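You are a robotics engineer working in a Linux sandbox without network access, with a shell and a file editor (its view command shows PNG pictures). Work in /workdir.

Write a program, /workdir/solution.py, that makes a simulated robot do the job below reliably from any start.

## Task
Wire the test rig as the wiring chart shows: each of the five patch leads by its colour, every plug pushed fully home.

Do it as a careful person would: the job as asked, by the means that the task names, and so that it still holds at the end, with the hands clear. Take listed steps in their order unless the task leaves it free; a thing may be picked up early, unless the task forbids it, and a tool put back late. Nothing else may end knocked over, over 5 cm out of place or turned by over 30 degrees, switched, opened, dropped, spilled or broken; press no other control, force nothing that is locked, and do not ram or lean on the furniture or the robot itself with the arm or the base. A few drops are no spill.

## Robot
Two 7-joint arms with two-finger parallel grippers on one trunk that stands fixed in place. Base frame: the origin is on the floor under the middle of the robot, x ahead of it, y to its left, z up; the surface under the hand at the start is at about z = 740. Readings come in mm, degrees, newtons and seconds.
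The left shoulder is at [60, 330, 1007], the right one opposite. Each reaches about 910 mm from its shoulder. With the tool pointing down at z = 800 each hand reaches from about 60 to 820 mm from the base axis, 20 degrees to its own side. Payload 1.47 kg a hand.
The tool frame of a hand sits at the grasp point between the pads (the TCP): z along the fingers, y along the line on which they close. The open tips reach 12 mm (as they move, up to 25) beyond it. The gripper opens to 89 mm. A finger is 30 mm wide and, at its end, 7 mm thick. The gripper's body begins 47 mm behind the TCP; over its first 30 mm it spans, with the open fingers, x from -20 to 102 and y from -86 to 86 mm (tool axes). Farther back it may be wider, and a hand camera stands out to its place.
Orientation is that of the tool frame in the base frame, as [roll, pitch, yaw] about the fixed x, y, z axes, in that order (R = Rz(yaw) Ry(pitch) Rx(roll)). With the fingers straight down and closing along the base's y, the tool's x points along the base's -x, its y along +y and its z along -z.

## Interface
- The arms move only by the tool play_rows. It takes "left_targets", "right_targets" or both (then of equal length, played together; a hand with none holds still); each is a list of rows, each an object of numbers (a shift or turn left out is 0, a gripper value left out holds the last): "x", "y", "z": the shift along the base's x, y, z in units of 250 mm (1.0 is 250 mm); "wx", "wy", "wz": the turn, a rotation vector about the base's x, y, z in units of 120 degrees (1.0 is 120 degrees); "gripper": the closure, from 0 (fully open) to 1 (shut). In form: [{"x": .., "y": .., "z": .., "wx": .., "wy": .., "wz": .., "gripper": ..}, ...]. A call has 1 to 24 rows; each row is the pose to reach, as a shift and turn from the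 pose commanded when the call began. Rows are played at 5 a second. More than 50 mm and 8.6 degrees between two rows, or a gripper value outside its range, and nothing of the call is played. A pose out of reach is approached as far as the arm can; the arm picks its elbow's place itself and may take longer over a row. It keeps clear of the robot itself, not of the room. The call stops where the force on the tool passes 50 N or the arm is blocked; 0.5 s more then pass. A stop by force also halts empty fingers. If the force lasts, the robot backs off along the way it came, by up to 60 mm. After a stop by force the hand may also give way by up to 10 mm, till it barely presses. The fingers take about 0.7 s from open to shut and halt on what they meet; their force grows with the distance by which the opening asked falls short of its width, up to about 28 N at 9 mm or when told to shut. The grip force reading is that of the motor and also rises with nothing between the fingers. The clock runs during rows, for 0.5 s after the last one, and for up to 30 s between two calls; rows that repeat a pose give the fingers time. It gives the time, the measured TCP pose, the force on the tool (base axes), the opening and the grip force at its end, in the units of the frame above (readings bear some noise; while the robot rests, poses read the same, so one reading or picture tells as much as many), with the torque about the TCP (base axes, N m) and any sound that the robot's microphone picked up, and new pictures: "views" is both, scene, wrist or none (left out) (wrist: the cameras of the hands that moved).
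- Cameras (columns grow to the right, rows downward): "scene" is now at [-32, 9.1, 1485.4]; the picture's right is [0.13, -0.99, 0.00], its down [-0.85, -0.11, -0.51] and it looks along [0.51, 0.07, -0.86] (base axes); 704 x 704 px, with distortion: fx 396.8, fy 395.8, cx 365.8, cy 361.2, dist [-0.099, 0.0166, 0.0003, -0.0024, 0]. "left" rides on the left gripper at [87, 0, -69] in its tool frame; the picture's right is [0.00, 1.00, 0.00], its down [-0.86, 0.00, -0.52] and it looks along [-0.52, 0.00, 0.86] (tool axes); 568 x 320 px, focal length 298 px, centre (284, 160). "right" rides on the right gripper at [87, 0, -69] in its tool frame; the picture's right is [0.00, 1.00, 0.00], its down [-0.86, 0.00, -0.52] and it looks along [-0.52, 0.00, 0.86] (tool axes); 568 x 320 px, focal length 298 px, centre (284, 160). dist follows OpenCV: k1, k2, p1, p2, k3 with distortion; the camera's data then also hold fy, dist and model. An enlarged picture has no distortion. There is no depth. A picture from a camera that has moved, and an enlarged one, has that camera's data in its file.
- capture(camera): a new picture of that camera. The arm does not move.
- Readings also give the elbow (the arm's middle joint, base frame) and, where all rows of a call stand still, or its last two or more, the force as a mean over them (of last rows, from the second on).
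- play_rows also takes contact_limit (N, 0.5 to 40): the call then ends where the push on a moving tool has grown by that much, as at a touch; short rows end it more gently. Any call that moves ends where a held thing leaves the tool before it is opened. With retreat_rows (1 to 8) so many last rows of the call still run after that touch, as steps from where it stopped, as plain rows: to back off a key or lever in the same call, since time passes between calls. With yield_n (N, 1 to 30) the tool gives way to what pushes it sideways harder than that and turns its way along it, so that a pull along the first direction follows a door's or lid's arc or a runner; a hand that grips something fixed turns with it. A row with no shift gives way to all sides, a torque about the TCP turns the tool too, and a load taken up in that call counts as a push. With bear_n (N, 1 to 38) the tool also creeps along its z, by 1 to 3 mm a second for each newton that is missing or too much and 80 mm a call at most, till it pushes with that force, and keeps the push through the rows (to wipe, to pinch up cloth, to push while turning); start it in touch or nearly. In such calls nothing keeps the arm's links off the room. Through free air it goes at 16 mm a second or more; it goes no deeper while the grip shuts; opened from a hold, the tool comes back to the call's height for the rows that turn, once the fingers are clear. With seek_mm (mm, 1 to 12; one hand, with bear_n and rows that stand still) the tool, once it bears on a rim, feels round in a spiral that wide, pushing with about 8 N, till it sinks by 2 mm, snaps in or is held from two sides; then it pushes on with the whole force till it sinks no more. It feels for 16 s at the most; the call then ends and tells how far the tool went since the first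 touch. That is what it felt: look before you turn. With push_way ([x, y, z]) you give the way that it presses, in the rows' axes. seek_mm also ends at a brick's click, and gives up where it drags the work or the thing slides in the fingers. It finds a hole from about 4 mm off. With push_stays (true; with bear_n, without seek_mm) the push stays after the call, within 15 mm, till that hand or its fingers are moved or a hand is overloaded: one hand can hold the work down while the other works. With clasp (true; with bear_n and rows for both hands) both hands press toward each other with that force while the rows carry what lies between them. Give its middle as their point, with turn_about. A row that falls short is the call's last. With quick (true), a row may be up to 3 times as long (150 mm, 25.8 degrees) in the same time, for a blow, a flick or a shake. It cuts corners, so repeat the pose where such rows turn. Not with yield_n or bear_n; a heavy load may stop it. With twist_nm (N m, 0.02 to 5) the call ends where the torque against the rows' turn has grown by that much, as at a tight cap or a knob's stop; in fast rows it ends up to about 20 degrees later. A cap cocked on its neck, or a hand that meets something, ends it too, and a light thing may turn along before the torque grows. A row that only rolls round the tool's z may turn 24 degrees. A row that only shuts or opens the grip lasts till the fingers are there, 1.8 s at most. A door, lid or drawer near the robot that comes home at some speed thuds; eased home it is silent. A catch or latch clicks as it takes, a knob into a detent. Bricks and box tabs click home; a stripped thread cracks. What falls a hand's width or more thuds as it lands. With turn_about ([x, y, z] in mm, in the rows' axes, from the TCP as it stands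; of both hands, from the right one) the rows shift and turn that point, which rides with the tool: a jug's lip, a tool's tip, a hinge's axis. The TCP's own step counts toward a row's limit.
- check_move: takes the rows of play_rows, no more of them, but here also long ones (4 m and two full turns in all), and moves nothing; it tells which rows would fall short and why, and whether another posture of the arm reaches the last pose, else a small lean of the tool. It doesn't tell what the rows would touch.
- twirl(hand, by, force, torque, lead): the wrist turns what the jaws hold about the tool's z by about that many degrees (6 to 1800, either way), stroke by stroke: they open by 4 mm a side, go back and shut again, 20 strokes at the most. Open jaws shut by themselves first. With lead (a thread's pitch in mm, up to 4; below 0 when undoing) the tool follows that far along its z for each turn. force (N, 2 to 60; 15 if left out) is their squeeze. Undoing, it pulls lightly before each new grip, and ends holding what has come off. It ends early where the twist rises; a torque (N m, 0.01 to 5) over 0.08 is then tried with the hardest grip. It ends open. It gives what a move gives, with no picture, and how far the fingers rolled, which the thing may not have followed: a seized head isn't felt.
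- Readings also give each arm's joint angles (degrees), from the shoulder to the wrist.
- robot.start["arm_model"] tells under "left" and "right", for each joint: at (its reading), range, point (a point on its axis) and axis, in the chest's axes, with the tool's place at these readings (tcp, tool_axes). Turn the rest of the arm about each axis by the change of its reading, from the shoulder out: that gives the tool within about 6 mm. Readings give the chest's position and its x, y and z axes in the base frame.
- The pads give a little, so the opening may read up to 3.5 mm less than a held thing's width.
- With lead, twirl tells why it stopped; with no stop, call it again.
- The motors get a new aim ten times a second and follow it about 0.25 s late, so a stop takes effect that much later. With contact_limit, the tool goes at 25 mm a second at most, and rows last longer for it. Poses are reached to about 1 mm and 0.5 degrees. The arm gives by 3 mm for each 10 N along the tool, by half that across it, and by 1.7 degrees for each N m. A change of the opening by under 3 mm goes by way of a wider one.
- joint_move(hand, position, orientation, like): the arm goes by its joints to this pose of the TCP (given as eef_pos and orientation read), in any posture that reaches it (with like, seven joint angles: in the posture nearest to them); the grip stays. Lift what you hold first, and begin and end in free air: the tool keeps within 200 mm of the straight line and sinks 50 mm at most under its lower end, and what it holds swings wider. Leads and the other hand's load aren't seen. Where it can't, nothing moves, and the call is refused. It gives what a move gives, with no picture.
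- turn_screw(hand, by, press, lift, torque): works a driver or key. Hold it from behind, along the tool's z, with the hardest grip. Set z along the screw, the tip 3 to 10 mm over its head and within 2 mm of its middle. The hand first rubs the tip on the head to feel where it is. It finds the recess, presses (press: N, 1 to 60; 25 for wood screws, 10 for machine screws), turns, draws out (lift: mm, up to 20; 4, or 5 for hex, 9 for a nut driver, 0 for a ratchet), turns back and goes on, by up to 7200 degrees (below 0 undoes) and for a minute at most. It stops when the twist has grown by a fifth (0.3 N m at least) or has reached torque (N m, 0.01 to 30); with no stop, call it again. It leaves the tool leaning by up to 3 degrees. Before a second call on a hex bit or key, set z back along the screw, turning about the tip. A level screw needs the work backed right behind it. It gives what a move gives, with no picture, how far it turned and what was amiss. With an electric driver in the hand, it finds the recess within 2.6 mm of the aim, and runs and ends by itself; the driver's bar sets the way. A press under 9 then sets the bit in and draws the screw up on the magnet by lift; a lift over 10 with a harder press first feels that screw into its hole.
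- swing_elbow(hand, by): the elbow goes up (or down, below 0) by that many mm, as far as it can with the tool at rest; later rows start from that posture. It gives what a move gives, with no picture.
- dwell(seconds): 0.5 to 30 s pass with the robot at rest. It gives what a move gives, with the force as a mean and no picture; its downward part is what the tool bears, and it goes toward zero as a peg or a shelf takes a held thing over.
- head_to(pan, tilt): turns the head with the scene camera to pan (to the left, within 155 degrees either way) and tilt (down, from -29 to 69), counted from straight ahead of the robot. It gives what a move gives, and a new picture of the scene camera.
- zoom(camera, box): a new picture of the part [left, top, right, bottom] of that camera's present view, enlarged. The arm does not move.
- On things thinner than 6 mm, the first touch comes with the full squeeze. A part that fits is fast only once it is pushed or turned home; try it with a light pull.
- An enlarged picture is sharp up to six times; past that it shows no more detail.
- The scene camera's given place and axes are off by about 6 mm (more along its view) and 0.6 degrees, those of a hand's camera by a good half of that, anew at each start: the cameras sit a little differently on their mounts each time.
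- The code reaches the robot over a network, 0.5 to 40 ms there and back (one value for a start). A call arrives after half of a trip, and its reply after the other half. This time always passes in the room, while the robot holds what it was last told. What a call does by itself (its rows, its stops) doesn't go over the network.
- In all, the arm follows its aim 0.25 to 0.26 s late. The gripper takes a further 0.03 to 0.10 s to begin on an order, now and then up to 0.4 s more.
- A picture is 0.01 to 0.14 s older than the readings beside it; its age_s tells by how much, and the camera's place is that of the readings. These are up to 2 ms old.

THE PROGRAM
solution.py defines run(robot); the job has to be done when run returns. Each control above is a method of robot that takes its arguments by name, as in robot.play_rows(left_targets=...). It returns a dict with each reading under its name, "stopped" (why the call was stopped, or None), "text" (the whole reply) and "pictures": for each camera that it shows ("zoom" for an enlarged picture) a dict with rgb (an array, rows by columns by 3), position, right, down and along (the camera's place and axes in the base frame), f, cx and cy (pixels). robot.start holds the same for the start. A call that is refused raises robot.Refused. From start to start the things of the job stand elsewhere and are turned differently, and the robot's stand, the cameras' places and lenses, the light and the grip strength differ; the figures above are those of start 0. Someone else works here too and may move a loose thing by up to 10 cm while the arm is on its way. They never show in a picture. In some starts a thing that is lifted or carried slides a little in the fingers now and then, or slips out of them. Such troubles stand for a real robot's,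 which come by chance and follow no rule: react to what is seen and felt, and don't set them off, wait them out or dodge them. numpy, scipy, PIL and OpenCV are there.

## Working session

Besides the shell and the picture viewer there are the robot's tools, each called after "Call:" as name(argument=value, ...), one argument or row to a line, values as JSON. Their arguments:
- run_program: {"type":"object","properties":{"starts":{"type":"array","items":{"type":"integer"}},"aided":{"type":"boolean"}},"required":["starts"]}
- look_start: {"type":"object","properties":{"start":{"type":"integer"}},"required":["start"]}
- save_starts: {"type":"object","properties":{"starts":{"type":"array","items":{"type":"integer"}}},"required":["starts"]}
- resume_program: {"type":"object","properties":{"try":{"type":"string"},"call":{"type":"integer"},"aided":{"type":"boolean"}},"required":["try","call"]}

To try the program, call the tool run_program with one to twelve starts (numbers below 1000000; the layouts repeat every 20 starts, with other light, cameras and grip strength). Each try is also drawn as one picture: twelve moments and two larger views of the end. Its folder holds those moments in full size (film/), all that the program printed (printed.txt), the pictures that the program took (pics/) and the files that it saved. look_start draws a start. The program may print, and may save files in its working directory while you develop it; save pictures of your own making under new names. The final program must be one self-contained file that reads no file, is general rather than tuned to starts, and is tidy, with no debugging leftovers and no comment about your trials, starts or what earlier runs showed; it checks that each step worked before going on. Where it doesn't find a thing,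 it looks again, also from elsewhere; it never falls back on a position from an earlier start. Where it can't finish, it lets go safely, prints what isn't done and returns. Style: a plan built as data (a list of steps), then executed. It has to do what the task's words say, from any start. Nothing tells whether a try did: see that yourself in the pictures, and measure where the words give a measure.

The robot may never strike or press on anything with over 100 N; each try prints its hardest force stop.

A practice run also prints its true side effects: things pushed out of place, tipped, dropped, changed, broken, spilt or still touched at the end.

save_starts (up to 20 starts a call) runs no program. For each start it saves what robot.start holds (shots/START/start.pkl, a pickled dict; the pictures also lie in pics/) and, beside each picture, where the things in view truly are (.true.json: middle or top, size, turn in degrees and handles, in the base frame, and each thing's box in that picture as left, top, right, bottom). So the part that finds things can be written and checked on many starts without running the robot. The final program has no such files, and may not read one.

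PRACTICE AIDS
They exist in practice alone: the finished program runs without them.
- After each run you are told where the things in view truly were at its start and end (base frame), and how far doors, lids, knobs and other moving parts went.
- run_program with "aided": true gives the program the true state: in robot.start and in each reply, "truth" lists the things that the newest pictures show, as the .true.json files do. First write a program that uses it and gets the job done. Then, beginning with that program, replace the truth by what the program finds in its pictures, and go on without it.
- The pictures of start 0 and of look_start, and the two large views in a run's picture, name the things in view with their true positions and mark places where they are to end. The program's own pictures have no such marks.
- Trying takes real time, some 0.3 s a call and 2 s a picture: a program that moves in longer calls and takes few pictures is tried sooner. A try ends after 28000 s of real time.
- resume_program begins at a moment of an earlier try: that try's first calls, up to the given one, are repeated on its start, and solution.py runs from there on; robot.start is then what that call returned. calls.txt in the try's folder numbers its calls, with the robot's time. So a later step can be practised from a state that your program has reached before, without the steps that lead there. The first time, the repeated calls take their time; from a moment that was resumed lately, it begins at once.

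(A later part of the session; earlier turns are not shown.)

```bash
cd /workdir; cat src/a_head.py src/d_job.py
```

```text
"""Wire the test rig as its chart shows.

The head camera finds the rig and reads the chart.  Each plug is measured with a hand camera,
taken with a leaning grip so that it can be turned pin down, aimed by sight and pushed till it
snaps home.  While the first plug of a lead is carried, the second one hangs from it and is laid
on the free table in front of the rig, where it is picked up next.

Units are mm, degrees and newtons.  A hand's pose is [x, y, z, yaw, roll, lean]: at zero angles the
fingers point down with the camera toward the robot, and a positive lean tips the wrist away from
the camera's side.
"""
from collections import namedtuple
from contextlib import suppress
from functools import lru_cache
from itertools import islice, product

import cv2
import numpy as np
from scipy.ndimage import maximum_filter
from scipy.optimize import least_squares
from scipy.signal import fftconvolve
from scipy.spatial.transform import Rotation

# The rig in its own frame: from the middle of its foot, x to its back, y to the supply's end.
SOCKETS = {
    "SUPPLY +": (-12, 172, 75), "SUPPLY -": (-12, 124, 75), "SUPPLY EARTH": (-48, 148, 75),
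    "BRIDGE DC +": (22, 48, 55), "BRIDGE DC -": (-13, 48, 55), "BRIDGE EARTH": (-48, 12, 55),
    "BRIDGE OUT A": (22, -44, 55), "BRIDGE OUT B": (-30, -44, 55),
    "LOAD 20 OHM": (-10, -112, 55), "LOAD 10 OHM": (-10, -164, 55),
    "LOAD COM": (-48, -112, 55), "LOAD 5 OHM": (-48, -164, 55),
}
SOCKET_POINTS = np.array(list(SOCKETS.values()), float)
RING_RADIUS = 7.9
RIG_BOXES = [
    ((-80, -205, 0), (80, 205, 15)),    # board
    ((-70, 88, 0), (70, 208, 75)),      # supply
    ((-70, -73, 0), (70, 77, 55)),      # bridge
    ((-70, -193, 0), (70, -83, 55)),    # load
    ((35, -186, 0), (68, -90, 87)),     # resistor
]
GREY_SPOTS = np.array([(x, -138, 55) for x in (-55, -45, -35, -15, -5)]
                      + [(x, y, 55) for x in (-15, 0, 15) for y in (-92, -184)], float)
TABLE_Z = 740.0

# The chart in its own frame: from the middle of its foot, x to its back.  Its diagram repeats
# the rig's sockets at nearly full size.
CHART_LEAN, CHART_HALF_WIDTH, CHART_HEIGHT = 28.0, 213.0, 306.0
CHART_UP = np.array([np.sin(np.radians(CHART_LEAN)), 0, np.cos(np.radians(CHART_LEAN))])
CHART_DOTS = (np.outer(0.99 * SOCKET_POINTS[:, 0] + 188, CHART_UP)
              + np.outer(0.98 * SOCKET_POINTS[:, 1], [0, 1, 0]))

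# A plug in its own frame: from the middle of its body, z along the pin.
FRONT, PIN = 15.0, 16.0                 # z of the body's front face, and the pin's length
PIN_RADIUS = 2.0
BODY = np.array([6.2, 6.2, 14.6])       # half sizes of the body's outline
ROUNDING = 2.5
BOOT = ((-16.5, 3.9), (-23.5, 2.8))     # z and radius at two places of the cone behind the body

# The gripper in the tool frame, with a margin.  The fingers' y counts from the pad's face.
PAD_CORNER = np.array([-15.3, 0.0, 25.0])
FINGER_BOXES = [
    ((-15.3, 0, -17), (15.3, 7, 25)),
    ((-9.5, 7, -20), (9.5, 13.5, 17.5)),
    ((-14, 0, -47), (14, 22, -17)),
]
HAND_BOXES = [
    ((-18, -69, -65), (18, 69, -36)),       # knuckles
    ((-29, -57, -90), (29, 57, -44)),       # body
    ((-41, -57, -150), (41, 57, -90)),
    ((72, -19, -100), (108, 19, -62)),      # camera
    ((35, -15, -128), (80, 15, -82)),
    ((-55, -55, -295), (55, 55, -150)),     # wrist
]
HAND_BOUNDS = ((-45, -90, -300), (110, 90, 30))

# For each lead colour but black: weights on log R, G, B, and the level that each sum has to pass.
HUES = {
    "red": [((1, -1, 0), 0.70)],
    "green": [((-0.5, 1, -0.5), 0.40), ((-1, 1, 0), 0.25)],
    "yellow": [((0, 1, -1), 1.00), ((1, -1, 0), -0.15)],
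    "blue": [((-0.25, -0.75, 1), 0.62)],
}
BLACK_LEVEL = 0.8
COLOURS = [*HUES, "black"]
PALEST = {"red": 0.6, "green": 0.7, "yellow": 0.6, "blue": 0.75, "black": 0.9}     # share of it at a plug's edge

TRAVEL_Z = 990.0        # a hand at this height passes over the wired rig
STAND_OFF = 50.0        # from a plug, for the last look before it is taken
HOVER = PIN + 18.0      # of a plug's front face over its socket, for aiming

# For the left hand, mirrored for the right: a point of the rig, the distance, and yaw, roll, lean.
CALIBRATION_VIEWS = [((-15, 110, 60), 270, (70, 0, 25)), ((-15, 70, 60), 250, (0, 0, 12)),
                     ((-15, 10, 55), 210, (0, 0, -25))]
LEANING_SLANTS = (60, 52, 68, 45, 36)     # grips with which a plug can be put in
UPRIGHT_SLANTS = (15, 30, 0)            # grips that only serve to move it
AIMS = [(0, 0), (0, 0), (1.5, 0), (-1.5, 0), (0, 1.5), (0, -1.5)]       # from the middle of a socket
EASY_POSTURE = [40, -40, -35, 135, -25, 90, -150]
LEFT_SHOULDER = np.array([60.0, 330.0, 1007.0])
WRIST_BEHIND = 260.0    # from the TCP
WRIST_ROOM = 250.0      # from the shoulder; any nearer, and the elbow folds up against its stop

SIDE = {"left": 1, "right": -1}
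UP = np.array([0.0, 0.0, 1.0])
DOWN = np.diag([-1.0, 1.0, -1.0])

Frame = namedtuple("Frame", "at axes")
Box = namedtuple("Box", "frame low high")


class Trouble(Exception):
    """A step did not work; it may be tried again."""


# ---------------------------------------------------------------- geometry

def unit(v):
    return v / np.linalg.norm(v, axis=-1, keepdims=True)


def turn(vector):
    return Rotation.from_rotvec(np.asarray(vector, float), degrees=True).as_matrix()


def standing(x, y, z, yaw):
    return Frame(np.array([x, y, z], float), turn(UP * yaw))


def heading(frame):
    return np.degrees(np.arctan2(frame.axes[1, 0], frame.axes[0, 0]))


def outward(frame, points):
    """Points given in a frame, in the frame's parent."""
    return np.asarray(points, float) @ frame.axes.T + frame.at


def inward(frame, points):
    return (np.asarray(points, float) - frame.at) @ frame.axes


def within(frame, other):
    """Another frame, as seen from a frame."""
    return Frame(inward(frame, other.at), frame.axes.T @ other.axes)


def attached(frame, local):
    return Frame(outward(frame, local.at), frame.axes @ local.axes)


def nudged(frame, change):
    """A frame shifted along and turned about its own axes."""
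    return attached(frame, Frame(np.asarray(change[:3], float), turn(change[3:])))


def carrier(frame, local):
    """The frame from which a frame is seen as local."""
    axes = frame.axes @ local.axes.T
    return Frame(frame.at - axes @ local.at, axes)


def along(at, axis):
    """A frame with its z along an axis and its x as far up as it can be."""
    level = unit(np.cross(axis, UP - [1e-3, 0, 0]))
    return Frame(at, np.stack([np.cross(level, axis), level, axis], 1))


def angle_between(a, b):
    return np.degrees(np.arccos(np.clip(a @ b, -1, 1)))


def pin_tip(plug):
    return outward(plug, [0, 0, FRONT + PIN])


def closest_point(rays):
    """The point nearest to rays (origin, direction), and by how much it misses them."""
    across = [np.eye(3) - np.outer(d, d) for _, d in rays]
    point = np.linalg.solve(sum(across), sum(a @ o for a, (o, _) in zip(across, rays)))
    return point, max(np.linalg.norm(a @ (point - o)) for a, (o, _) in zip(across, rays))


def inside(boxes, points):
    """Whether any of the points lies in any of the boxes."""
    return any(np.all((local > box.low) & (local < box.high), axis=-1).any()
               for box in boxes for local in [inward(box.frame, points)])


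def crossings(box, eye, points):
    """Where the lines from an eye through points enter a box (1 is at the point), or infinity."""
    start = inward(box.frame, eye)
    ways = inward(box.frame, points) - start + 1e-9
    ends = np.stack([(box.low - start) / ways, (box.high - start) / ways])
    enter, leave = ends.min(axis=0).max(axis=-1), ends.max(axis=0).min(axis=-1)
    return np.where((enter < leave) & (leave > 0), enter, np.inf)


# ---------------------------------------------------------------- the job

class Job:
    """What is known of the bench, and the steps of the plan."""

    def __init__(self, robot):
        self.body = Body(robot)
        self.eyes = Eyes(self.body)
        self.rig = self.chart = None
        self.sightings, self.overview = [], []
        self.wiring = {}        # socket: the colour it is to get
        self.seated = {}        # socket: the colour that is in it
        self.entered = set()    # the sockets into which a pin has gone
        self.hints = {}         # colour: where a loose plug of it was laid
        self.grips = {}         # hand: the plug that it holds, in the tool frame

    # ------------------------------------------------------------ getting about

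    def socket(self, name):
        return outward(self.rig, SOCKETS[name])

    def chart_box(self):
        board = attached(self.chart, Frame(np.zeros(3), turn([0, CHART_LEAN, 0])))
        return Box(board, (-8, -CHART_HALF_WIDTH - 8, -20), (60, CHART_HALF_WIDTH + 8, CHART_HEIGHT + 8))

    def solids(self):
        """The table, the chart and the rig."""
        return ([Box(self.rig, (-2000, -2000, -2000), (2000, 2000, 0)), self.chart_box()]
                + [Box(self.rig, *corners) for corners in RIG_BOXES])

    def obstacles(self, plug_at):
        """What a hand has to keep off while it works on the plug at a point."""
        points = [point for point in map(self.socket, self.seated) if np.linalg.norm((point - plug_at)[:2]) > 5]
        return self.solids() + [Box(Frame(point, self.rig.axes), (-9, -9, 0), (9, 9, 48)) for point in points]

    def route(self, hand, pose):
        """Poses that lead up, across over everything, and down to a pose."""
        ends = (self.body.pose(hand), pose)
        return [at_height(end, max(end[2], TRAVEL_Z)) for end in ends] + [pose]

    def travel(self, hand, pose, opening=None):
        route = self.route(hand, pose)
        start = self.body.pose(hand)
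        self.body.move(hand, *[p for p in route[:2] if p[2] > TRAVEL_Z - 1 and
                               min(np.abs(p - start).max(), np.abs(p - pose).max()) > 10], pose, opening=opening)

    def stand_by_pose(self, hand):
        """Beside the rig, out of the head's view, with the hand's camera on the sockets."""
        return np.array([*outward(self.rig, [-60, 370 * SIDE[hand], 170]), 0, -50 * SIDE[hand], 0])

    def stands_by(self, hand):
        return self.rig and np.abs(self.body.pose(hand) - self.stand_by_pose(hand)).max() < 8

    def stand_by(self, hand):
        if not self.stands_by(hand):
            if self.body.wound_up(hand):
                self.park(hand)
            self.travel(hand, self.stand_by_pose(hand))

    def clear_hands(self):
        for hand in SIDE:
            self.stand_by(hand)

    def park(self, hand):
        """Go high up at the robot's side, and bring the arm into an easy posture."""
        pose = np.array([330, 450 * SIDE[hand], 1060, 0, 0, 0])
        with suppress(Trouble):
            self.travel(hand, pose)
        self.body.unwind(hand, pose)

    def hand_for(self, *places):
        """The hand on the side of some places, once the other one is out of its way."""
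        hand = "left" if inward(self.rig, places)[:, 1].sum() > 0 else "right"
        self.stand_by(other_hand(hand))
        if self.body.wound_up(hand):
            self.park(hand)
        return hand

    # ------------------------------------------------------------ the rig and the chart

    def learn_grey(self, camera, views):
        samples = [view.colours(pixels[view.shows(pixels, 2)])[0] for view in views
                   for pixels in [view.pixels(outward(self.rig, GREY_SPOTS))] if view.shows(pixels, 2).any()]
        self.eyes.greys[camera] = self.eyes.greys[camera] * np.median(np.concatenate(samples), axis=0)

    def sight_rig(self, camera, point, span):
        view = self.eyes.look(camera, point, span)
        rig, _ = match_rig(view, self.rig, (15, 15, 3))
        numbers, pixels = sight_rings(view, rig)
        self.sightings.append((camera, view, numbers, pixels))
        return view, len(numbers)

    def adjust(self):
        self.rig, errors = adjust(self.rig, self.sightings)
        self.eyes.errors.update(errors)

    def find_rig(self):
        for y in (0, 300, -300):
            ahead = standing(440, y, TABLE_Z, 0)
            self.eyes.turn_head(ahead.at)
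            rig, fit = match_rig(self.eyes.look("scene", ahead.at + 55 * UP, 800), ahead, (150, 220, 30))
            if fit > 0.35:
                self.rig, self.sightings = rig, []
                self.eyes.turn_head(rig.at)
                view, count = self.sight_rig("scene", rig.at + 55 * UP, 440)
                if count >= 6:
                    self.adjust()
                    return self.learn_grey("scene", [view])
        raise Trouble("the rig is not in sight")

    def read_chart(self):
        chart = attached(self.rig, standing(190, 0, 0, 0))
        for span, reach in ((800, (100, 250, 21)), (480, (15, 15, 3))):
            view = self.eyes.look("scene", outward(chart, 188 * CHART_UP), span)
            chart, fit = match_chart(view, chart, reach)
        leads = read_wiring(view, chart)
        if fit < 0.3 or any(len(sockets) != 2 for sockets in leads.values()):
            raise Trouble("the chart cannot be read")
        self.chart = chart
        self.wiring = {socket: colour for colour, sockets in leads.items() for socket in sockets}

    def calibrate(self, hand):
        """Measure how a hand's camera sits, from views of the sockets."""
        side, views, count = SIDE[hand], [], 0
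        for place, distance, angles in CALIBRATION_VIEWS:
            point = outward(self.rig, np.multiply(place, [1, side, 1]))
            self.body.move(hand, self.eyes.aim(hand, point, distance, *np.multiply(angles, [side, side, 1])))
            view, seen = self.sight_rig(hand, point, 0.7 * distance)
            views.append(view)
            count += seen
        self.stand_by(hand)
        if count < 15:
            raise Trouble(f"the {hand} camera sees too few sockets")
        self.adjust()
        self.sight_rig(hand, self.rig.at + 60 * UP, 200)
        self.adjust()
        self.learn_grey(hand, views)

    def follow_rig(self):
        """Take the rig's new place if it has been moved."""
        view = self.eyes.look("scene", self.rig.at + 55 * UP, 620)
        (near, near_fit), (far, far_fit) = (match_rig(view, self.rig, reach) for reach in ((0, 0, 0), (110, 110, 15)))
        rig, fit = (far, far_fit) if far_fit > near_fit + 0.1 else (near, near_fit)
        if fit > 0.25 and np.abs(outward(rig, SOCKET_POINTS) - outward(self.rig, SOCKET_POINTS)).max() > 3.5:
            self.rig = rig

    # ------------------------------------------------------------ finding plugs

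    def look_round(self):
        self.clear_hands()
        self.follow_rig()
        self.overview = [self.eyes.look("scene", outward(self.rig, [-30, 290 * side, 0]), 680) for side in (1, -1)]

    def likely_places(self, colour):
        """Where the head's pictures show something like a loose plug, the likeliest first."""
        doubtful = ([Box(self.rig, *corners) for corners in RIG_BOXES]
< truncated lines 353-393 >
...left", [])
        for place in self.places(colour):
            hand = self.hand_for(place, self.socket(socket))
            views = self.two_views(hand, place, 55, 10, 240)
            finds = [find for find in views and stereo_plugs(views, colour, place, self.solids()) if self.loose(find[1])]
            if finds and finds[0][0] > best[0]:
                plugs = [plug for share, plug in finds if share > finds[0][0] - 0.15]
                best = finds[0][0], hand, sorted(plugs, key=lambda plug: sum(clutter(view, plug) for view in views))
            if best[0] > 0.7:
                break
        return best[1:]

    def check_socket(self, views, socket):
        """Note whether the views show a socket's plug home.  Gives the plug if it stands there."""
        point, colour = self.socket(socket), self.wiring[socket]
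        plug = standing_plug(views, colour, point)
        self.seated.pop(socket, None)
        if plug and plug.at[2] - FRONT - point[2] < 1.6:
            self.seated[socket] = colour
        return plug

    def examine(self, socket):
        """Look closely at a socket.  Gives the hand that looked, and the plug if it stands there."""
        point = self.socket(socket)
        hand = self.hand_for(point)
        views = self.two_views(hand, point + 20 * UP, 110, -5, 90)
        return hand, views and self.check_socket(views, socket)

    def inspect(self):
        """Look whether the plugs are still home: from afar, then closely where there is a doubt."""
        self.clear_hands()
        self.follow_rig()
        views = [self.eyes.look(camera, outward(self.rig, [-15, y * side, 80]), span)
                 for hand, side in SIDE.items() for camera, y, span in (("scene", 100, 230), (hand, 70, 170))]
        for socket in list(self.seated):
            self.check_socket(views, socket)
            if socket not in self.seated:
                self.examine(socket)
        self.clear_hands()

    # ------------------------------------------------------------ taking a plug

    def grasps(self, hand, plug, slants):
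        """Ways to take a plug as (cost, grip, pose), the best first."""
        level = along(plug.at, plug.axes[:, 2])
        roll = heading(within(level, plug))
        ways = []
        for slant, depth, spin in product(slants, (8, 6, 4), range(-180, 180, 10)):
            grip = grip_frame(slant, depth)
            pose = tool_pose(hand, carrier(nudged(level, [0, 0, 0, 0, 0, spin]), grip))
            if abs(pose[4]) < 40 and -45 < pose[5] < 68:
                skew = abs((spin - roll + 45) % 90 - 45)
                cost = (abs(slant - slants[0]) / 8 + (8 - depth) / 4 + abs(pose[4]) / 15 + (skew / 12) ** 2
                        + abs(pose[3]) / 60)
                ways.append((cost, grip, pose))
        return sorted(ways, key=lambda way: way[0])

    def free_grasp(self, hand, plug, slants, opening):
        """The best (grip, pose) for a plug that is free and in reach, or None."""
        lowest = min(pin_tip(plug)[2] - 1, plug.at[2] - np.abs(plug.axes[2]) @ BODY)
        ground = Box(standing(*plug.at[:2], min(lowest, plug.at[2] - 6.5), 0), (-60, -60, -20), (60, 60, 0))
        obstacles = self.obstacles(plug.at) + [ground]
        free = (way for way in self.grasps(hand, plug, slants)
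                if not collides([drawn_back(way[2], d) for d in (0, 25, STAND_OFF)], opening, obstacles))
        for _, grip, pose in islice(free, 4):
            if self.body.can_reach(hand, [drawn_back(pose, STAND_OFF), pose]):
                return grip, pose
        return None

    def take(self, hand, plugs, colour, slants):
        """Take the first of some plugs that a hand can get at.  Tells whether there was one."""
        for plug in plugs:
            opening = 22 if abs(plug.axes[2, 2]) < 0.15 else 30
            way = self.free_grasp(hand, plug, slants, opening)
            if way:
                self.stand_by(other_hand(hand))
                self.travel(hand, drawn_back(way[1], STAND_OFF), opening)
                plug = self.sight_plug(hand, plug, colour)
                self.close_on(hand, plug, *(self.free_grasp(hand, plug, slants, opening) or way))
                return True
        return False

    def fingers(self, hand):
        return [Box(self.body.frame(hand), *box) for box in finger_boxes(self.body.width(hand))]

    def sight_plug(self, hand, plug, colour):
        view = self.eyes.look(hand, plug.at, 90)
        view.fingers = self.fingers(hand)
        plug, shares = fit_plug([view], plug, colour, slack=(1.5, 1.5, 1.5, 4, 4, 8))
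        if shares[0] < 0.35:
            raise Trouble(f"the {colour} plug is no longer in its place")
        return plug

    def close_on(self, hand, plug, grip, pose):
        """Come down on a plug in the plane of the pads, and grip it."""
        across = tool_frame(pose).axes[:, 1]
        lift = 8 * unit(UP - across[2] * across)
        near = shifted(pose, lift)
        self.body.move(hand, drawn_back(near, 25), near, step=15)
        self.body.settle(hand, grip.at, outward(tool_frame(near), grip.at), 1.0)
        self.body.move(hand, shifted(self.body.pose(hand), -lift), step=2, touch=3)
        self.body.grip(hand, 0)
        if not self.body.holds(hand):
            raise Trouble("the fingers missed the plug")
        self.grips[hand] = Frame(within(self.body.frame(hand), plug).at * [1, 0, 1], grip.axes)

    def let_go(self, hand):
        self.body.grip(hand, 24)
        self.body.move(hand, drawn_back(self.body.pose(hand), 60), step=15)

    def put_down(self, hand):
        """Lay the held plug on the free table before the rig."""
        start = self.body.pose(hand)
        y = np.clip(inward(self.rig, start[:3])[1], -60, 60)
        over = np.array([*outward(self.rig, [-190, y, 170]), 0, 0, 10])
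        self.body.move(hand, at_height(start, max(start[2] + 40, over[2])), over, shifted(over, -90 * UP), step=15)
        self.body.move(hand, shifted(over, -145 * UP), step=4, touch=4)
        self.let_go(hand)

    def lay_other_end(self, hand, colour, socket):
        """Lift the lead till its other plug hangs free, and lower that onto the table before the rig."""
        start = self.body.pose(hand)
        y = SOCKETS[socket][1] - 110 * np.sign(SOCKETS[socket][1])
        lean = self.upright(hand, self.rig.at, 0, 0)[5] + 30
        for x in (-235, -215, -190):
            over = np.array([*outward(self.rig, [x, y + 40 * SIDE[hand], 350]), -30 * SIDE[hand], 0, lean])
            top, low = np.array([start[0] - 70, start[1], over[2], 0, 0, lean]), shifted(over, -105 * UP)
            if self.body.can_reach(hand, [top, over, low]):
                break
        self.body.move(hand, shifted(start, 20 * UP), *eased(shifted(start, 20 * UP), top, 21))
        self.body.move(hand, *eased(top, over, 15))
        self.body.move(hand, *eased(over, low, 16))
        self.hints[colour] = outward(self.rig, [-160, y, 20])

    # ------------------------------------------------------------ plugging in

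    def upright(self, hand, point, yaw, height):
        """The pose that holds the plug pin down with its front face at a height over a point."""
        plug = Frame(point + (FRONT + height) * UP, turn(UP * yaw) @ DOWN)
        return tool_pose(hand, carrier(plug, self.grips[hand]))

    def way_in(self, hand, socket):
        """A free yaw for a socket, and the poses that carry the held plug to the hover over it."""
        point, start = self.socket(socket), self.body.pose(hand)
        obstacles, ways = self.obstacles(point), []
        for (back, rise), yaw in product(((70, 10), (10, 70)), (0, 15, -15, 30, -30, 45, -45, 65, 90)):
            yaw = heading(self.rig) + SIDE[hand] * yaw
            home, hover = (self.upright(hand, point, yaw, height) for height in (0, HOVER))
            gate = shifted(hover, turn(UP * yaw) @ [-back, 0, rise])
            lift = [shifted(start, 30 * UP), np.array([*start[:2], gate[2], yaw, 0, 0])] if start[2] < gate[2] else []
            hanging = [shifted(pose, -20 * UP) for pose in np.linspace([start, *lift][-1], gate, 6)]
            if not collides([*hanging, gate, (hover + gate) / 2, hover, home, drawn_back(home, 30)], 24, obstacles):
                ways.append((cramp(hand, [*lift[1:], gate, hover, home]), yaw, [*lift, gate, hover], home))
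        for _, yaw, poses, home in sorted(ways, key=lambda way: way[0]):
            if self.body.can_reach(hand, [*poses, home]):
                return yaw, poses
        raise Trouble(f"the hand has no room at {socket}")

    def sight_grip(self, hand, colour, socket):
        """Measure how the plug lies in the fingers, from both hands and against the socket's ring."""
        point = self.socket(socket)
        views = [self.eyes.look(camera, point + 38 * UP, 100) for camera in (hand, other_hand(hand))]
        for view in views:
            view.fingers = self.fingers(hand)
            ring = ring_centre(view, point, 4)
            if ring is not None:
                view.camera = view.camera._replace(at=view.camera.at + point - ring)
        tool = self.body.frame(hand)
        prior = attached(tool, self.grips[hand])
        plug, shares = held_plug(views, colour, prior, self.body.width(hand))
        if shares.min() < 0.3:
            raise Trouble(f"the {colour} plug cannot be made out in the fingers")
        pin = plug.axes[:, 2]
        sideways = unit(np.cross(tool.axes[:, 1], pin))
        plug = Frame(plug.at, np.stack([sideways, np.cross(pin, sideways), pin], 1))
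        self.grips[hand] = within(tool, follow_pin(views[1], plug))

    def enter(self, hand, colour, socket):
        """Carry the held plug to a socket and bring its pin into the hole."""
        point = self.socket(socket)
        yaw, poses = self.way_in(hand, socket)
        self.body.move(hand, *poses, step=20)
        for aim in AIMS:
            self.sight_grip(hand, colour, socket)
            if collides([self.upright(hand, point, yaw, PIN / 2)], 14, self.obstacles(point)):
                raise Trouble(f"the {colour} plug has slid too far in the fingers")
            target, tip = point + [*aim, 0], pin_tip(self.grips[hand])
            self.body.move(hand, self.upright(hand, target, yaw, PIN + 4), step=10)
            self.body.settle(hand, tip, target + 4 * UP, 0.7)
            self.body.move(hand, shifted(self.body.pose(hand), -13 * UP), step=1.5, touch=6)
            if outward(self.body.frame(hand), tip)[2] < point[2] - 3:
                self.entered.add(socket)
                return
            self.body.move(hand, self.upright(hand, point, yaw, HOVER), step=10)
        raise Trouble(f"the {colour} plug does not enter {socket}")

    def push_home(self, hand, colour, socket):
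        self.body.sounds = ""
        for force in (20, 25):
            if "snap" not in self.body.sounds:
                self.body.press(hand, force)
        self.let_go(hand)
        if "snap" not in self.body.sounds:
            raise Trouble(f"the {colour} plug did not snap into {socket}")
        self.seated[socket] = colour

    def lay_again(self, colour, socket):
        """Draw a lead's plug out of its socket, to bring the other end within reach."""
        hand, plug = self.examine(socket)
        if plug and self.take(hand, [plug], colour, LEANING_SLANTS):
            self.seated.pop(socket, None)
            self.body.move(hand, shifted(self.body.pose(hand), 25 * UP), step=4)
            self.lay_other_end(hand, colour, socket)
            self.enter(hand, colour, socket)
            self.push_home(hand, colour, socket)

    def fetch(self, colour, socket):
        """Take a loose plug so that it can be put in, and give the hand that holds it."""
        hand, plugs = self.find_plugs(colour, socket)
        for slants, hand in product((LEANING_SLANTS, UPRIGHT_SLANTS), (hand, other_hand(hand))):
            if self.take(hand, plugs, colour, slants):
                if slants == LEANING_SLANTS:
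                    return hand
                raise Trouble(f"the {colour} plug has to be laid down afresh")
        for other in [name for name in self.seated if self.seated[name] == colour]:
            self.lay_again(colour, other)
        raise Trouble(f"no loose {colour} plug was within reach")

    def connect(self, colour, socket):
        if socket in self.entered:
            hand, plug = self.examine(socket)
            if plug and socket not in self.seated:
                if not self.take(hand, [plug], colour, LEANING_SLANTS):
                    raise Trouble(f"the {colour} plug stands high in {socket}, out of the fingers' reach")
                self.push_home(hand, colour, socket)
        if socket not in self.seated:
            hand = self.fetch(colour, socket)
            if colour not in self.seated.values():
                self.lay_other_end(hand, colour, socket)
            self.enter(hand, colour, socket)
            self.push_home(hand, colour, socket)

    def recover(self):
        """After a trouble: put down what is held, and take the hands out of the way."""
        self.overview = []
        for hand in SIDE:
            with suppress(Trouble):
                if self.body.holds(hand):
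                    self.put_down(hand)
            with suppress(Trouble):
                if not self.stands_by(hand):
                    with suppress(Trouble):
                        self.let_go(hand)
                    self.park(hand)

    def wiring_plan(self):
        """The leads from the back of the rig to its front, each from its outer socket inward."""
        def order(socket):
            lead = [SOCKETS[name][0] for name, colour in self.wiring.items() if colour == self.wiring[socket]]
            return -sum(lead), self.wiring[socket], -abs(SOCKETS[socket][1])
        return [("connect", self.wiring[socket], socket) for socket in sorted(self.wiring, key=order)
                if socket not in self.seated]


PREPARATION = [("park", "left"), ("park", "right"), ("find_rig",), ("read_chart",), ("calibrate", "left"),
               ("calibrate", "right"), ("look_round",)]
ATTEMPTS, ROUNDS = 3, 3


def attempt(job, name, *arguments):
    """Carry out a step, again if need be.  Tells whether it worked."""
    for _ in range(ATTEMPTS):
        try:
            getattr(job, name)(*arguments)
            return True
        except Trouble as trouble:
            print(f"{name} {' '.join(arguments)}: {trouble}")
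            job.recover()
    return False


def run(robot):
    job = Job(robot)
    if not all(attempt(job, *step) for step in PREPARATION):
        print("Not done: no lead is connected.")
        return
    for _ in range(ROUNDS):
        plan = job.wiring_plan()
        if plan:
            for step in plan + [("inspect",)]:
                attempt(job, *step)
    missing = [f"{colour} to {socket}" for _, colour, socket in job.wiring_plan()]
    print(f"Not done: {', '.join(missing)}." if missing else "All five leads are connected.")
```

```bash
cd /workdir; sed -n 148,200p src/d_job.py; cat src/c_move.py
```

```text
    def look_round(self):
        self.clear_hands()
        self.follow_rig()
        self.overview = [self.eyes.look("scene", outward(self.rig, [-30, 290 * side, 0]), 680) for side in (1, -1)]

    def likely_places(self, colour):
        """Where the head's pictures show something like a loose plug, the likeliest first."""
        doubtful = ([Box(self.rig, *corners) for corners in RIG_BOXES]
                    + [Box(tool_frame(self.stand_by_pose(hand)), *HAND_BOUNDS) for hand in SIDE])
        found = []
        for view in self.overview:
            for score, pixel, _ in plug_spots(view, colour, view.scale(self.rig.at)):
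                eye, way = view.ray(pixel)
                place = eye + way * (TABLE_Z + 12 - eye[2]) / way[2]
                x, y, _ = inward(self.rig, place)
                if -280 < x < 200 and abs(y) < 600 and crossings(self.chart_box(), eye, place) > 1:
                    found.append((score - 0.5 * any(crossings(box, eye, place) < 1 for box in doubtful), place))
        places = []
        for _, place in sorted(found, key=lambda f: -f[0]):
            if all(np.linalg.norm(place - other) > 70 for other in places):
                places.append(place)
        return places

    def places(self, colour):
        yield from [self.hints.pop(colour)] if colour in self.hints else self.likely_places(colour)[:1]
        self.look_round()
        yield from self.likely_places(colour)[:4]
        for x, y in product((-150, 30), (0, 300, -300)):
            yield outward(self.rig, [x, y, 12])

    def two_views(self, hand, place, back, lean, span):
        """A place as a hand sees it from two sides, or no views if it is out of reach."""
        poses = [np.array([place[0] - back, place[1] + y * SIDE[hand], TRAVEL_Z, 0, 0, lean]) for y in (80, -50)]
        views = []
        for pose in poses if self.body.can_reach(hand, poses) else []:
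            self.travel(hand, pose, 89)
            views.append(self.eyes.look(hand, place, span))
            views[-1].fingers = self.fingers(hand)
        return views

    def loose(self, plug):
        """Whether a plug is neither one that stands in a socket nor just a socket's ring."""
        gaps = np.linalg.norm(outward(self.rig, SOCKET_POINTS) + 8 * UP - plug.at, axis=1)
        return abs(plug.axes[2, 2]) < 0.6 or gaps.min() > 18

    def find_plugs(self, colour, socket):
        """Search till a loose plug of a colour is seen clearly.  Gives the hand that saw the best
        one, and the plugs there, the most freely lying first."""
        best = (0, "left", [])
        for place in self.places(colour):
            hand = self.hand_for(place, self.socket(socket))
            views = self.two_views(hand, place, 55, 10, 240)
# ---------------------------------------------------------------- the hands

def other_hand(hand):
    return "right" if hand == "left" else "left"


def tool_frame(pose):
    return Frame(np.array(pose[:3], float), Rotation.from_euler("ZXY", pose[3:], degrees=True).as_matrix() @ DOWN)


def tool_pose(hand, frame):
    """A tool frame as a pose whose yaw lies on the side to which that wrist turns freely."""
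    yaw, roll, lean = Rotation.from_matrix(frame.axes @ DOWN).as_euler("ZXY", degrees=True)
    return np.array([*frame.at, SIDE[hand] * ((SIDE[hand] * yaw + 70) % 360 - 70), roll, lean])


def shifted(pose, by):
    return pose + np.append(by, np.zeros(3))


def drawn_back(pose, distance):
    """A pose moved back along the fingers."""
    return shifted(pose, -distance * tool_frame(pose).axes[:, 2])


def at_height(pose, z):
    return np.array([*pose[:2], z, *pose[3:]])


def eased(start, end, count):
    """Poses from one to another, with a gentle start and end."""
    return [start + (end - start) * (1 - np.cos(np.pi * k / count)) / 2 for k in range(1, count + 1)]


def grip_frame(slant, depth):
    """A plug in the tool frame.  It lies at a slant to the pads' end, which stays behind the body's
    front face and reaches past the plug's axis by depth."""
    axes = turn([0, 90 - slant, 0])
    ahead = 3.5 - FRONT - 2 * PAD_CORNER[0] * np.cos(np.radians(slant))
    return Frame(PAD_CORNER + axes @ [depth, 0, ahead], axes)


def finger_boxes(width):
    boxes = []
    for box in FINGER_BOXES:
        corners = np.array(box, float) + [0, width / 2, 0]
        boxes += [np.sort(corners * [1, sign, 1], axis=0) for sign in (1, -1)]
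    return boxes


@lru_cache(maxsize=None)
def gripper_points(width):
    grids = [np.meshgrid(*(np.linspace(a, b, int((b - a) / 11) + 2) for a, b in zip(*box)))
             for box in finger_boxes(width) + HAND_BOXES]
    return np.concatenate([np.reshape(grid, (3, -1)).T for grid in grids])


def collides(poses, width, obstacles):
    return inside(obstacles, np.concatenate([outward(tool_frame(pose), gripper_points(width)) for pose in poses]))


def cramp(hand, poses):
    """By how much the wrist comes too near to its shoulder on the way through poses."""
    wrists = [drawn_back(pose, WRIST_BEHIND)[:3] for a, b in zip(poses, poses[1:]) for pose in np.linspace(a, b, 5)]
    return max(0, WRIST_ROOM - np.linalg.norm(wrists - LEFT_SHOULDER * [1, SIDE[hand], 1], axis=1).min())


class Body:
    """The robot's arms and head, with its latest readings."""

    def __init__(self, robot):
        self.robot, self.state = robot, robot.start
        self.sounds, self.at_rest = "", True

    def call(self, control, **arguments):
        try:
            reply = getattr(self.robot, control)(**arguments)
        except self.robot.Refused as reason:
            raise Trouble(f"{control} was refused: {reason}")
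        self.sounds += "".join(line for line in reply["text"].splitlines() if line.startswith("heard"))
        if "left_eef_pos" in reply:
            self.state, self.at_rest = reply, False
        return reply

    def rest(self):
        """Let the last move die away."""
        if not self.at_rest:
            self.call("dwell", seconds=0.5)
            self.at_rest = True

    def frame(self, hand):
        axes = Rotation.from_euler("xyz", self.state[f"{hand}_orientation"], degrees=True).as_matrix()
        return Frame(np.array(self.state[f"{hand}_eef_pos"], float), axes)

    def pose(self, hand):
        return tool_pose(hand, self.frame(hand))

    def width(self, hand):
        return self.state[f"{hand}_width"]

    def wound_up(self, hand):
        strays = np.abs(np.subtract(self.state[f"{hand}_joint angles"], EASY_POSTURE))
        return np.any(strays[[0, 2, 4]] > (50, 55, 100))

    def holds(self, hand):
        return 6 < self.width(hand) < 20 and self.state[f"{hand}_finger_force"] > 12

    def rows(self, hand, poses, step, sweep):
        """Rows through poses from where the hand is, each with the number of the pose it leads to."""
        start, last, rows = self.frame(hand), self.pose(hand), []
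        for number, pose in enumerate(poses):
            way = pose - last
            count = max(1, int(np.ceil(max(np.linalg.norm(way[:3]) / step, np.abs(way[3:]).sum() / sweep))))
            for k in range(1, count + 1):
                frame = tool_frame(last + way * k / count)
                spin = Rotation.from_matrix(frame.axes @ start.axes.T).as_rotvec(degrees=True)
                values = np.append((frame.at - start.at) / 250, spin / 120).tolist()
                rows.append((number, dict(zip(("x", "y", "z", "wx", "wy", "wz"), values))))
            last = pose
        return rows

    def can_reach(self, hand, poses):
        rows = [row for _, row in self.rows(hand, poses, 300, 50)]
        try:
            return "every row is in reach" in self.robot.check_move(**{f"{hand}_targets": rows})["text"]
        except self.robot.Refused:
            return False

    def move(self, hand, *poses, step=45.0, opening=None, touch=None):
        """Go through poses.  With touch (N), stop at a contact and tell whether there was one."""
        options = {"contact_limit": touch} if touch else {}
        grip = {} if opening is None else {"gripper": 1 - opening / 89}
        held = self.holds(hand) and opening is None
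        for _ in range(6):
            rows = self.rows(hand, poses, step, 8.0)
            self.call("play_rows", **{f"{hand}_targets": [{**row, **grip} for _, row in rows[:24]]}, **options)
            if held and not self.holds(hand):
                raise Trouble("the plug left the fingers")
            if self.state["stopped"] or len(rows) <= 24:
                break
            poses = poses[rows[24][0]:]
        if self.state["stopped"] and touch:
            return True
        if self.state["stopped"] or np.linalg.norm(self.frame(hand).at - poses[-1][:3]) > 15:
            raise Trouble(f"the {hand} hand did not arrive: {self.state['stopped']}")
        return False

    def settle(self, hand, local, target, tolerance):
        """Work off what a move left of the way, till a point of the tool is at a target."""
        for _ in range(4):
            miss = target - outward(self.frame(hand), local)
            if np.linalg.norm(miss * [1, 1, 0.4]) < tolerance:
                return
            self.move(hand, shifted(self.pose(hand), 0.7 * miss))

    def unwind(self, hand, pose):
        """Go through free air to a pose, in a posture far from the joints' ends."""
        frame = tool_frame(pose)
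        self.call("joint_move", hand=hand, position=frame.at.tolist(), like=EASY_POSTURE,
                  orientation=Rotation.from_matrix(frame.axes).as_euler("xyz", degrees=True).tolist())

    def grip(self, hand, opening):
        self.call("play_rows", **{f"{hand}_targets": [{"gripper": 1 - opening / 89}] * 2})

    def press(self, hand, force):
        self.call("play_rows", **{f"{hand}_targets": [{"z": 0.0}] * 8}, bear_n=force, push_way=[0, 0, -1])


class Eyes:
    """The three cameras, with what is known of their mounts and their colour casts."""

    def __init__(self, body):
        self.body, self.pictures = body, dict(body.state["pictures"])
        self.mounts = {hand: within(body.frame(hand), camera_frame(self.pictures[hand])) for hand in SIDE}
        self.errors = {camera: np.zeros(6) for camera in self.pictures}
        self.greys = {camera: np.full(3, 150.0) for camera in self.pictures}

    def turn_head(self, point):
        x, y, z = point - self.pictures["scene"]["position"]
        pan, tilt = np.degrees([np.arctan2(y, x), np.arctan2(-z, np.hypot(x, y))])
        self.pictures["scene"] = self.body.call("head_to", pan=float(pan), tilt=float(min(tilt, 68)))["pictures"]["scene"]

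    def aim(self, hand, point, distance, yaw, roll, lean):
        """The pose at which a hand's camera faces a point from a distance."""
        camera = attached(tool_frame([0, 0, 0, yaw, roll, lean]), self.mounts[hand])
        return np.array([*(point - outward(camera, distance * UP)), yaw, roll, lean])

    def look(self, camera, point, span):
        """A view enlarged round a point so that its height spans that many mm there."""
        self.body.rest()
        whole = self.pictures[camera]
        frame = camera_frame(whole) if camera == "scene" else attached(self.body.frame(camera), self.mounts[camera])
        size = np.array(whole["rgb"].shape[1::-1])
        x, y, z = inward(nudged(frame, self.errors[camera]), point)
        half = size / 2 * np.clip(span * whole["f"] / z / size[1], 1 / 6, 0.98)
        middle = np.clip(np.array([whole["cx"], whole["cy"]]) + whole["f"] * np.array([x, y]) / z, half, size - half)
        box = np.round(np.append(middle - half, middle + half)).astype(int).tolist()
        picture = self.body.call("zoom", camera=camera, box=box)["pictures"]["zoom"]
        return View(picture, self.errors[camera], self.greys[camera])
```

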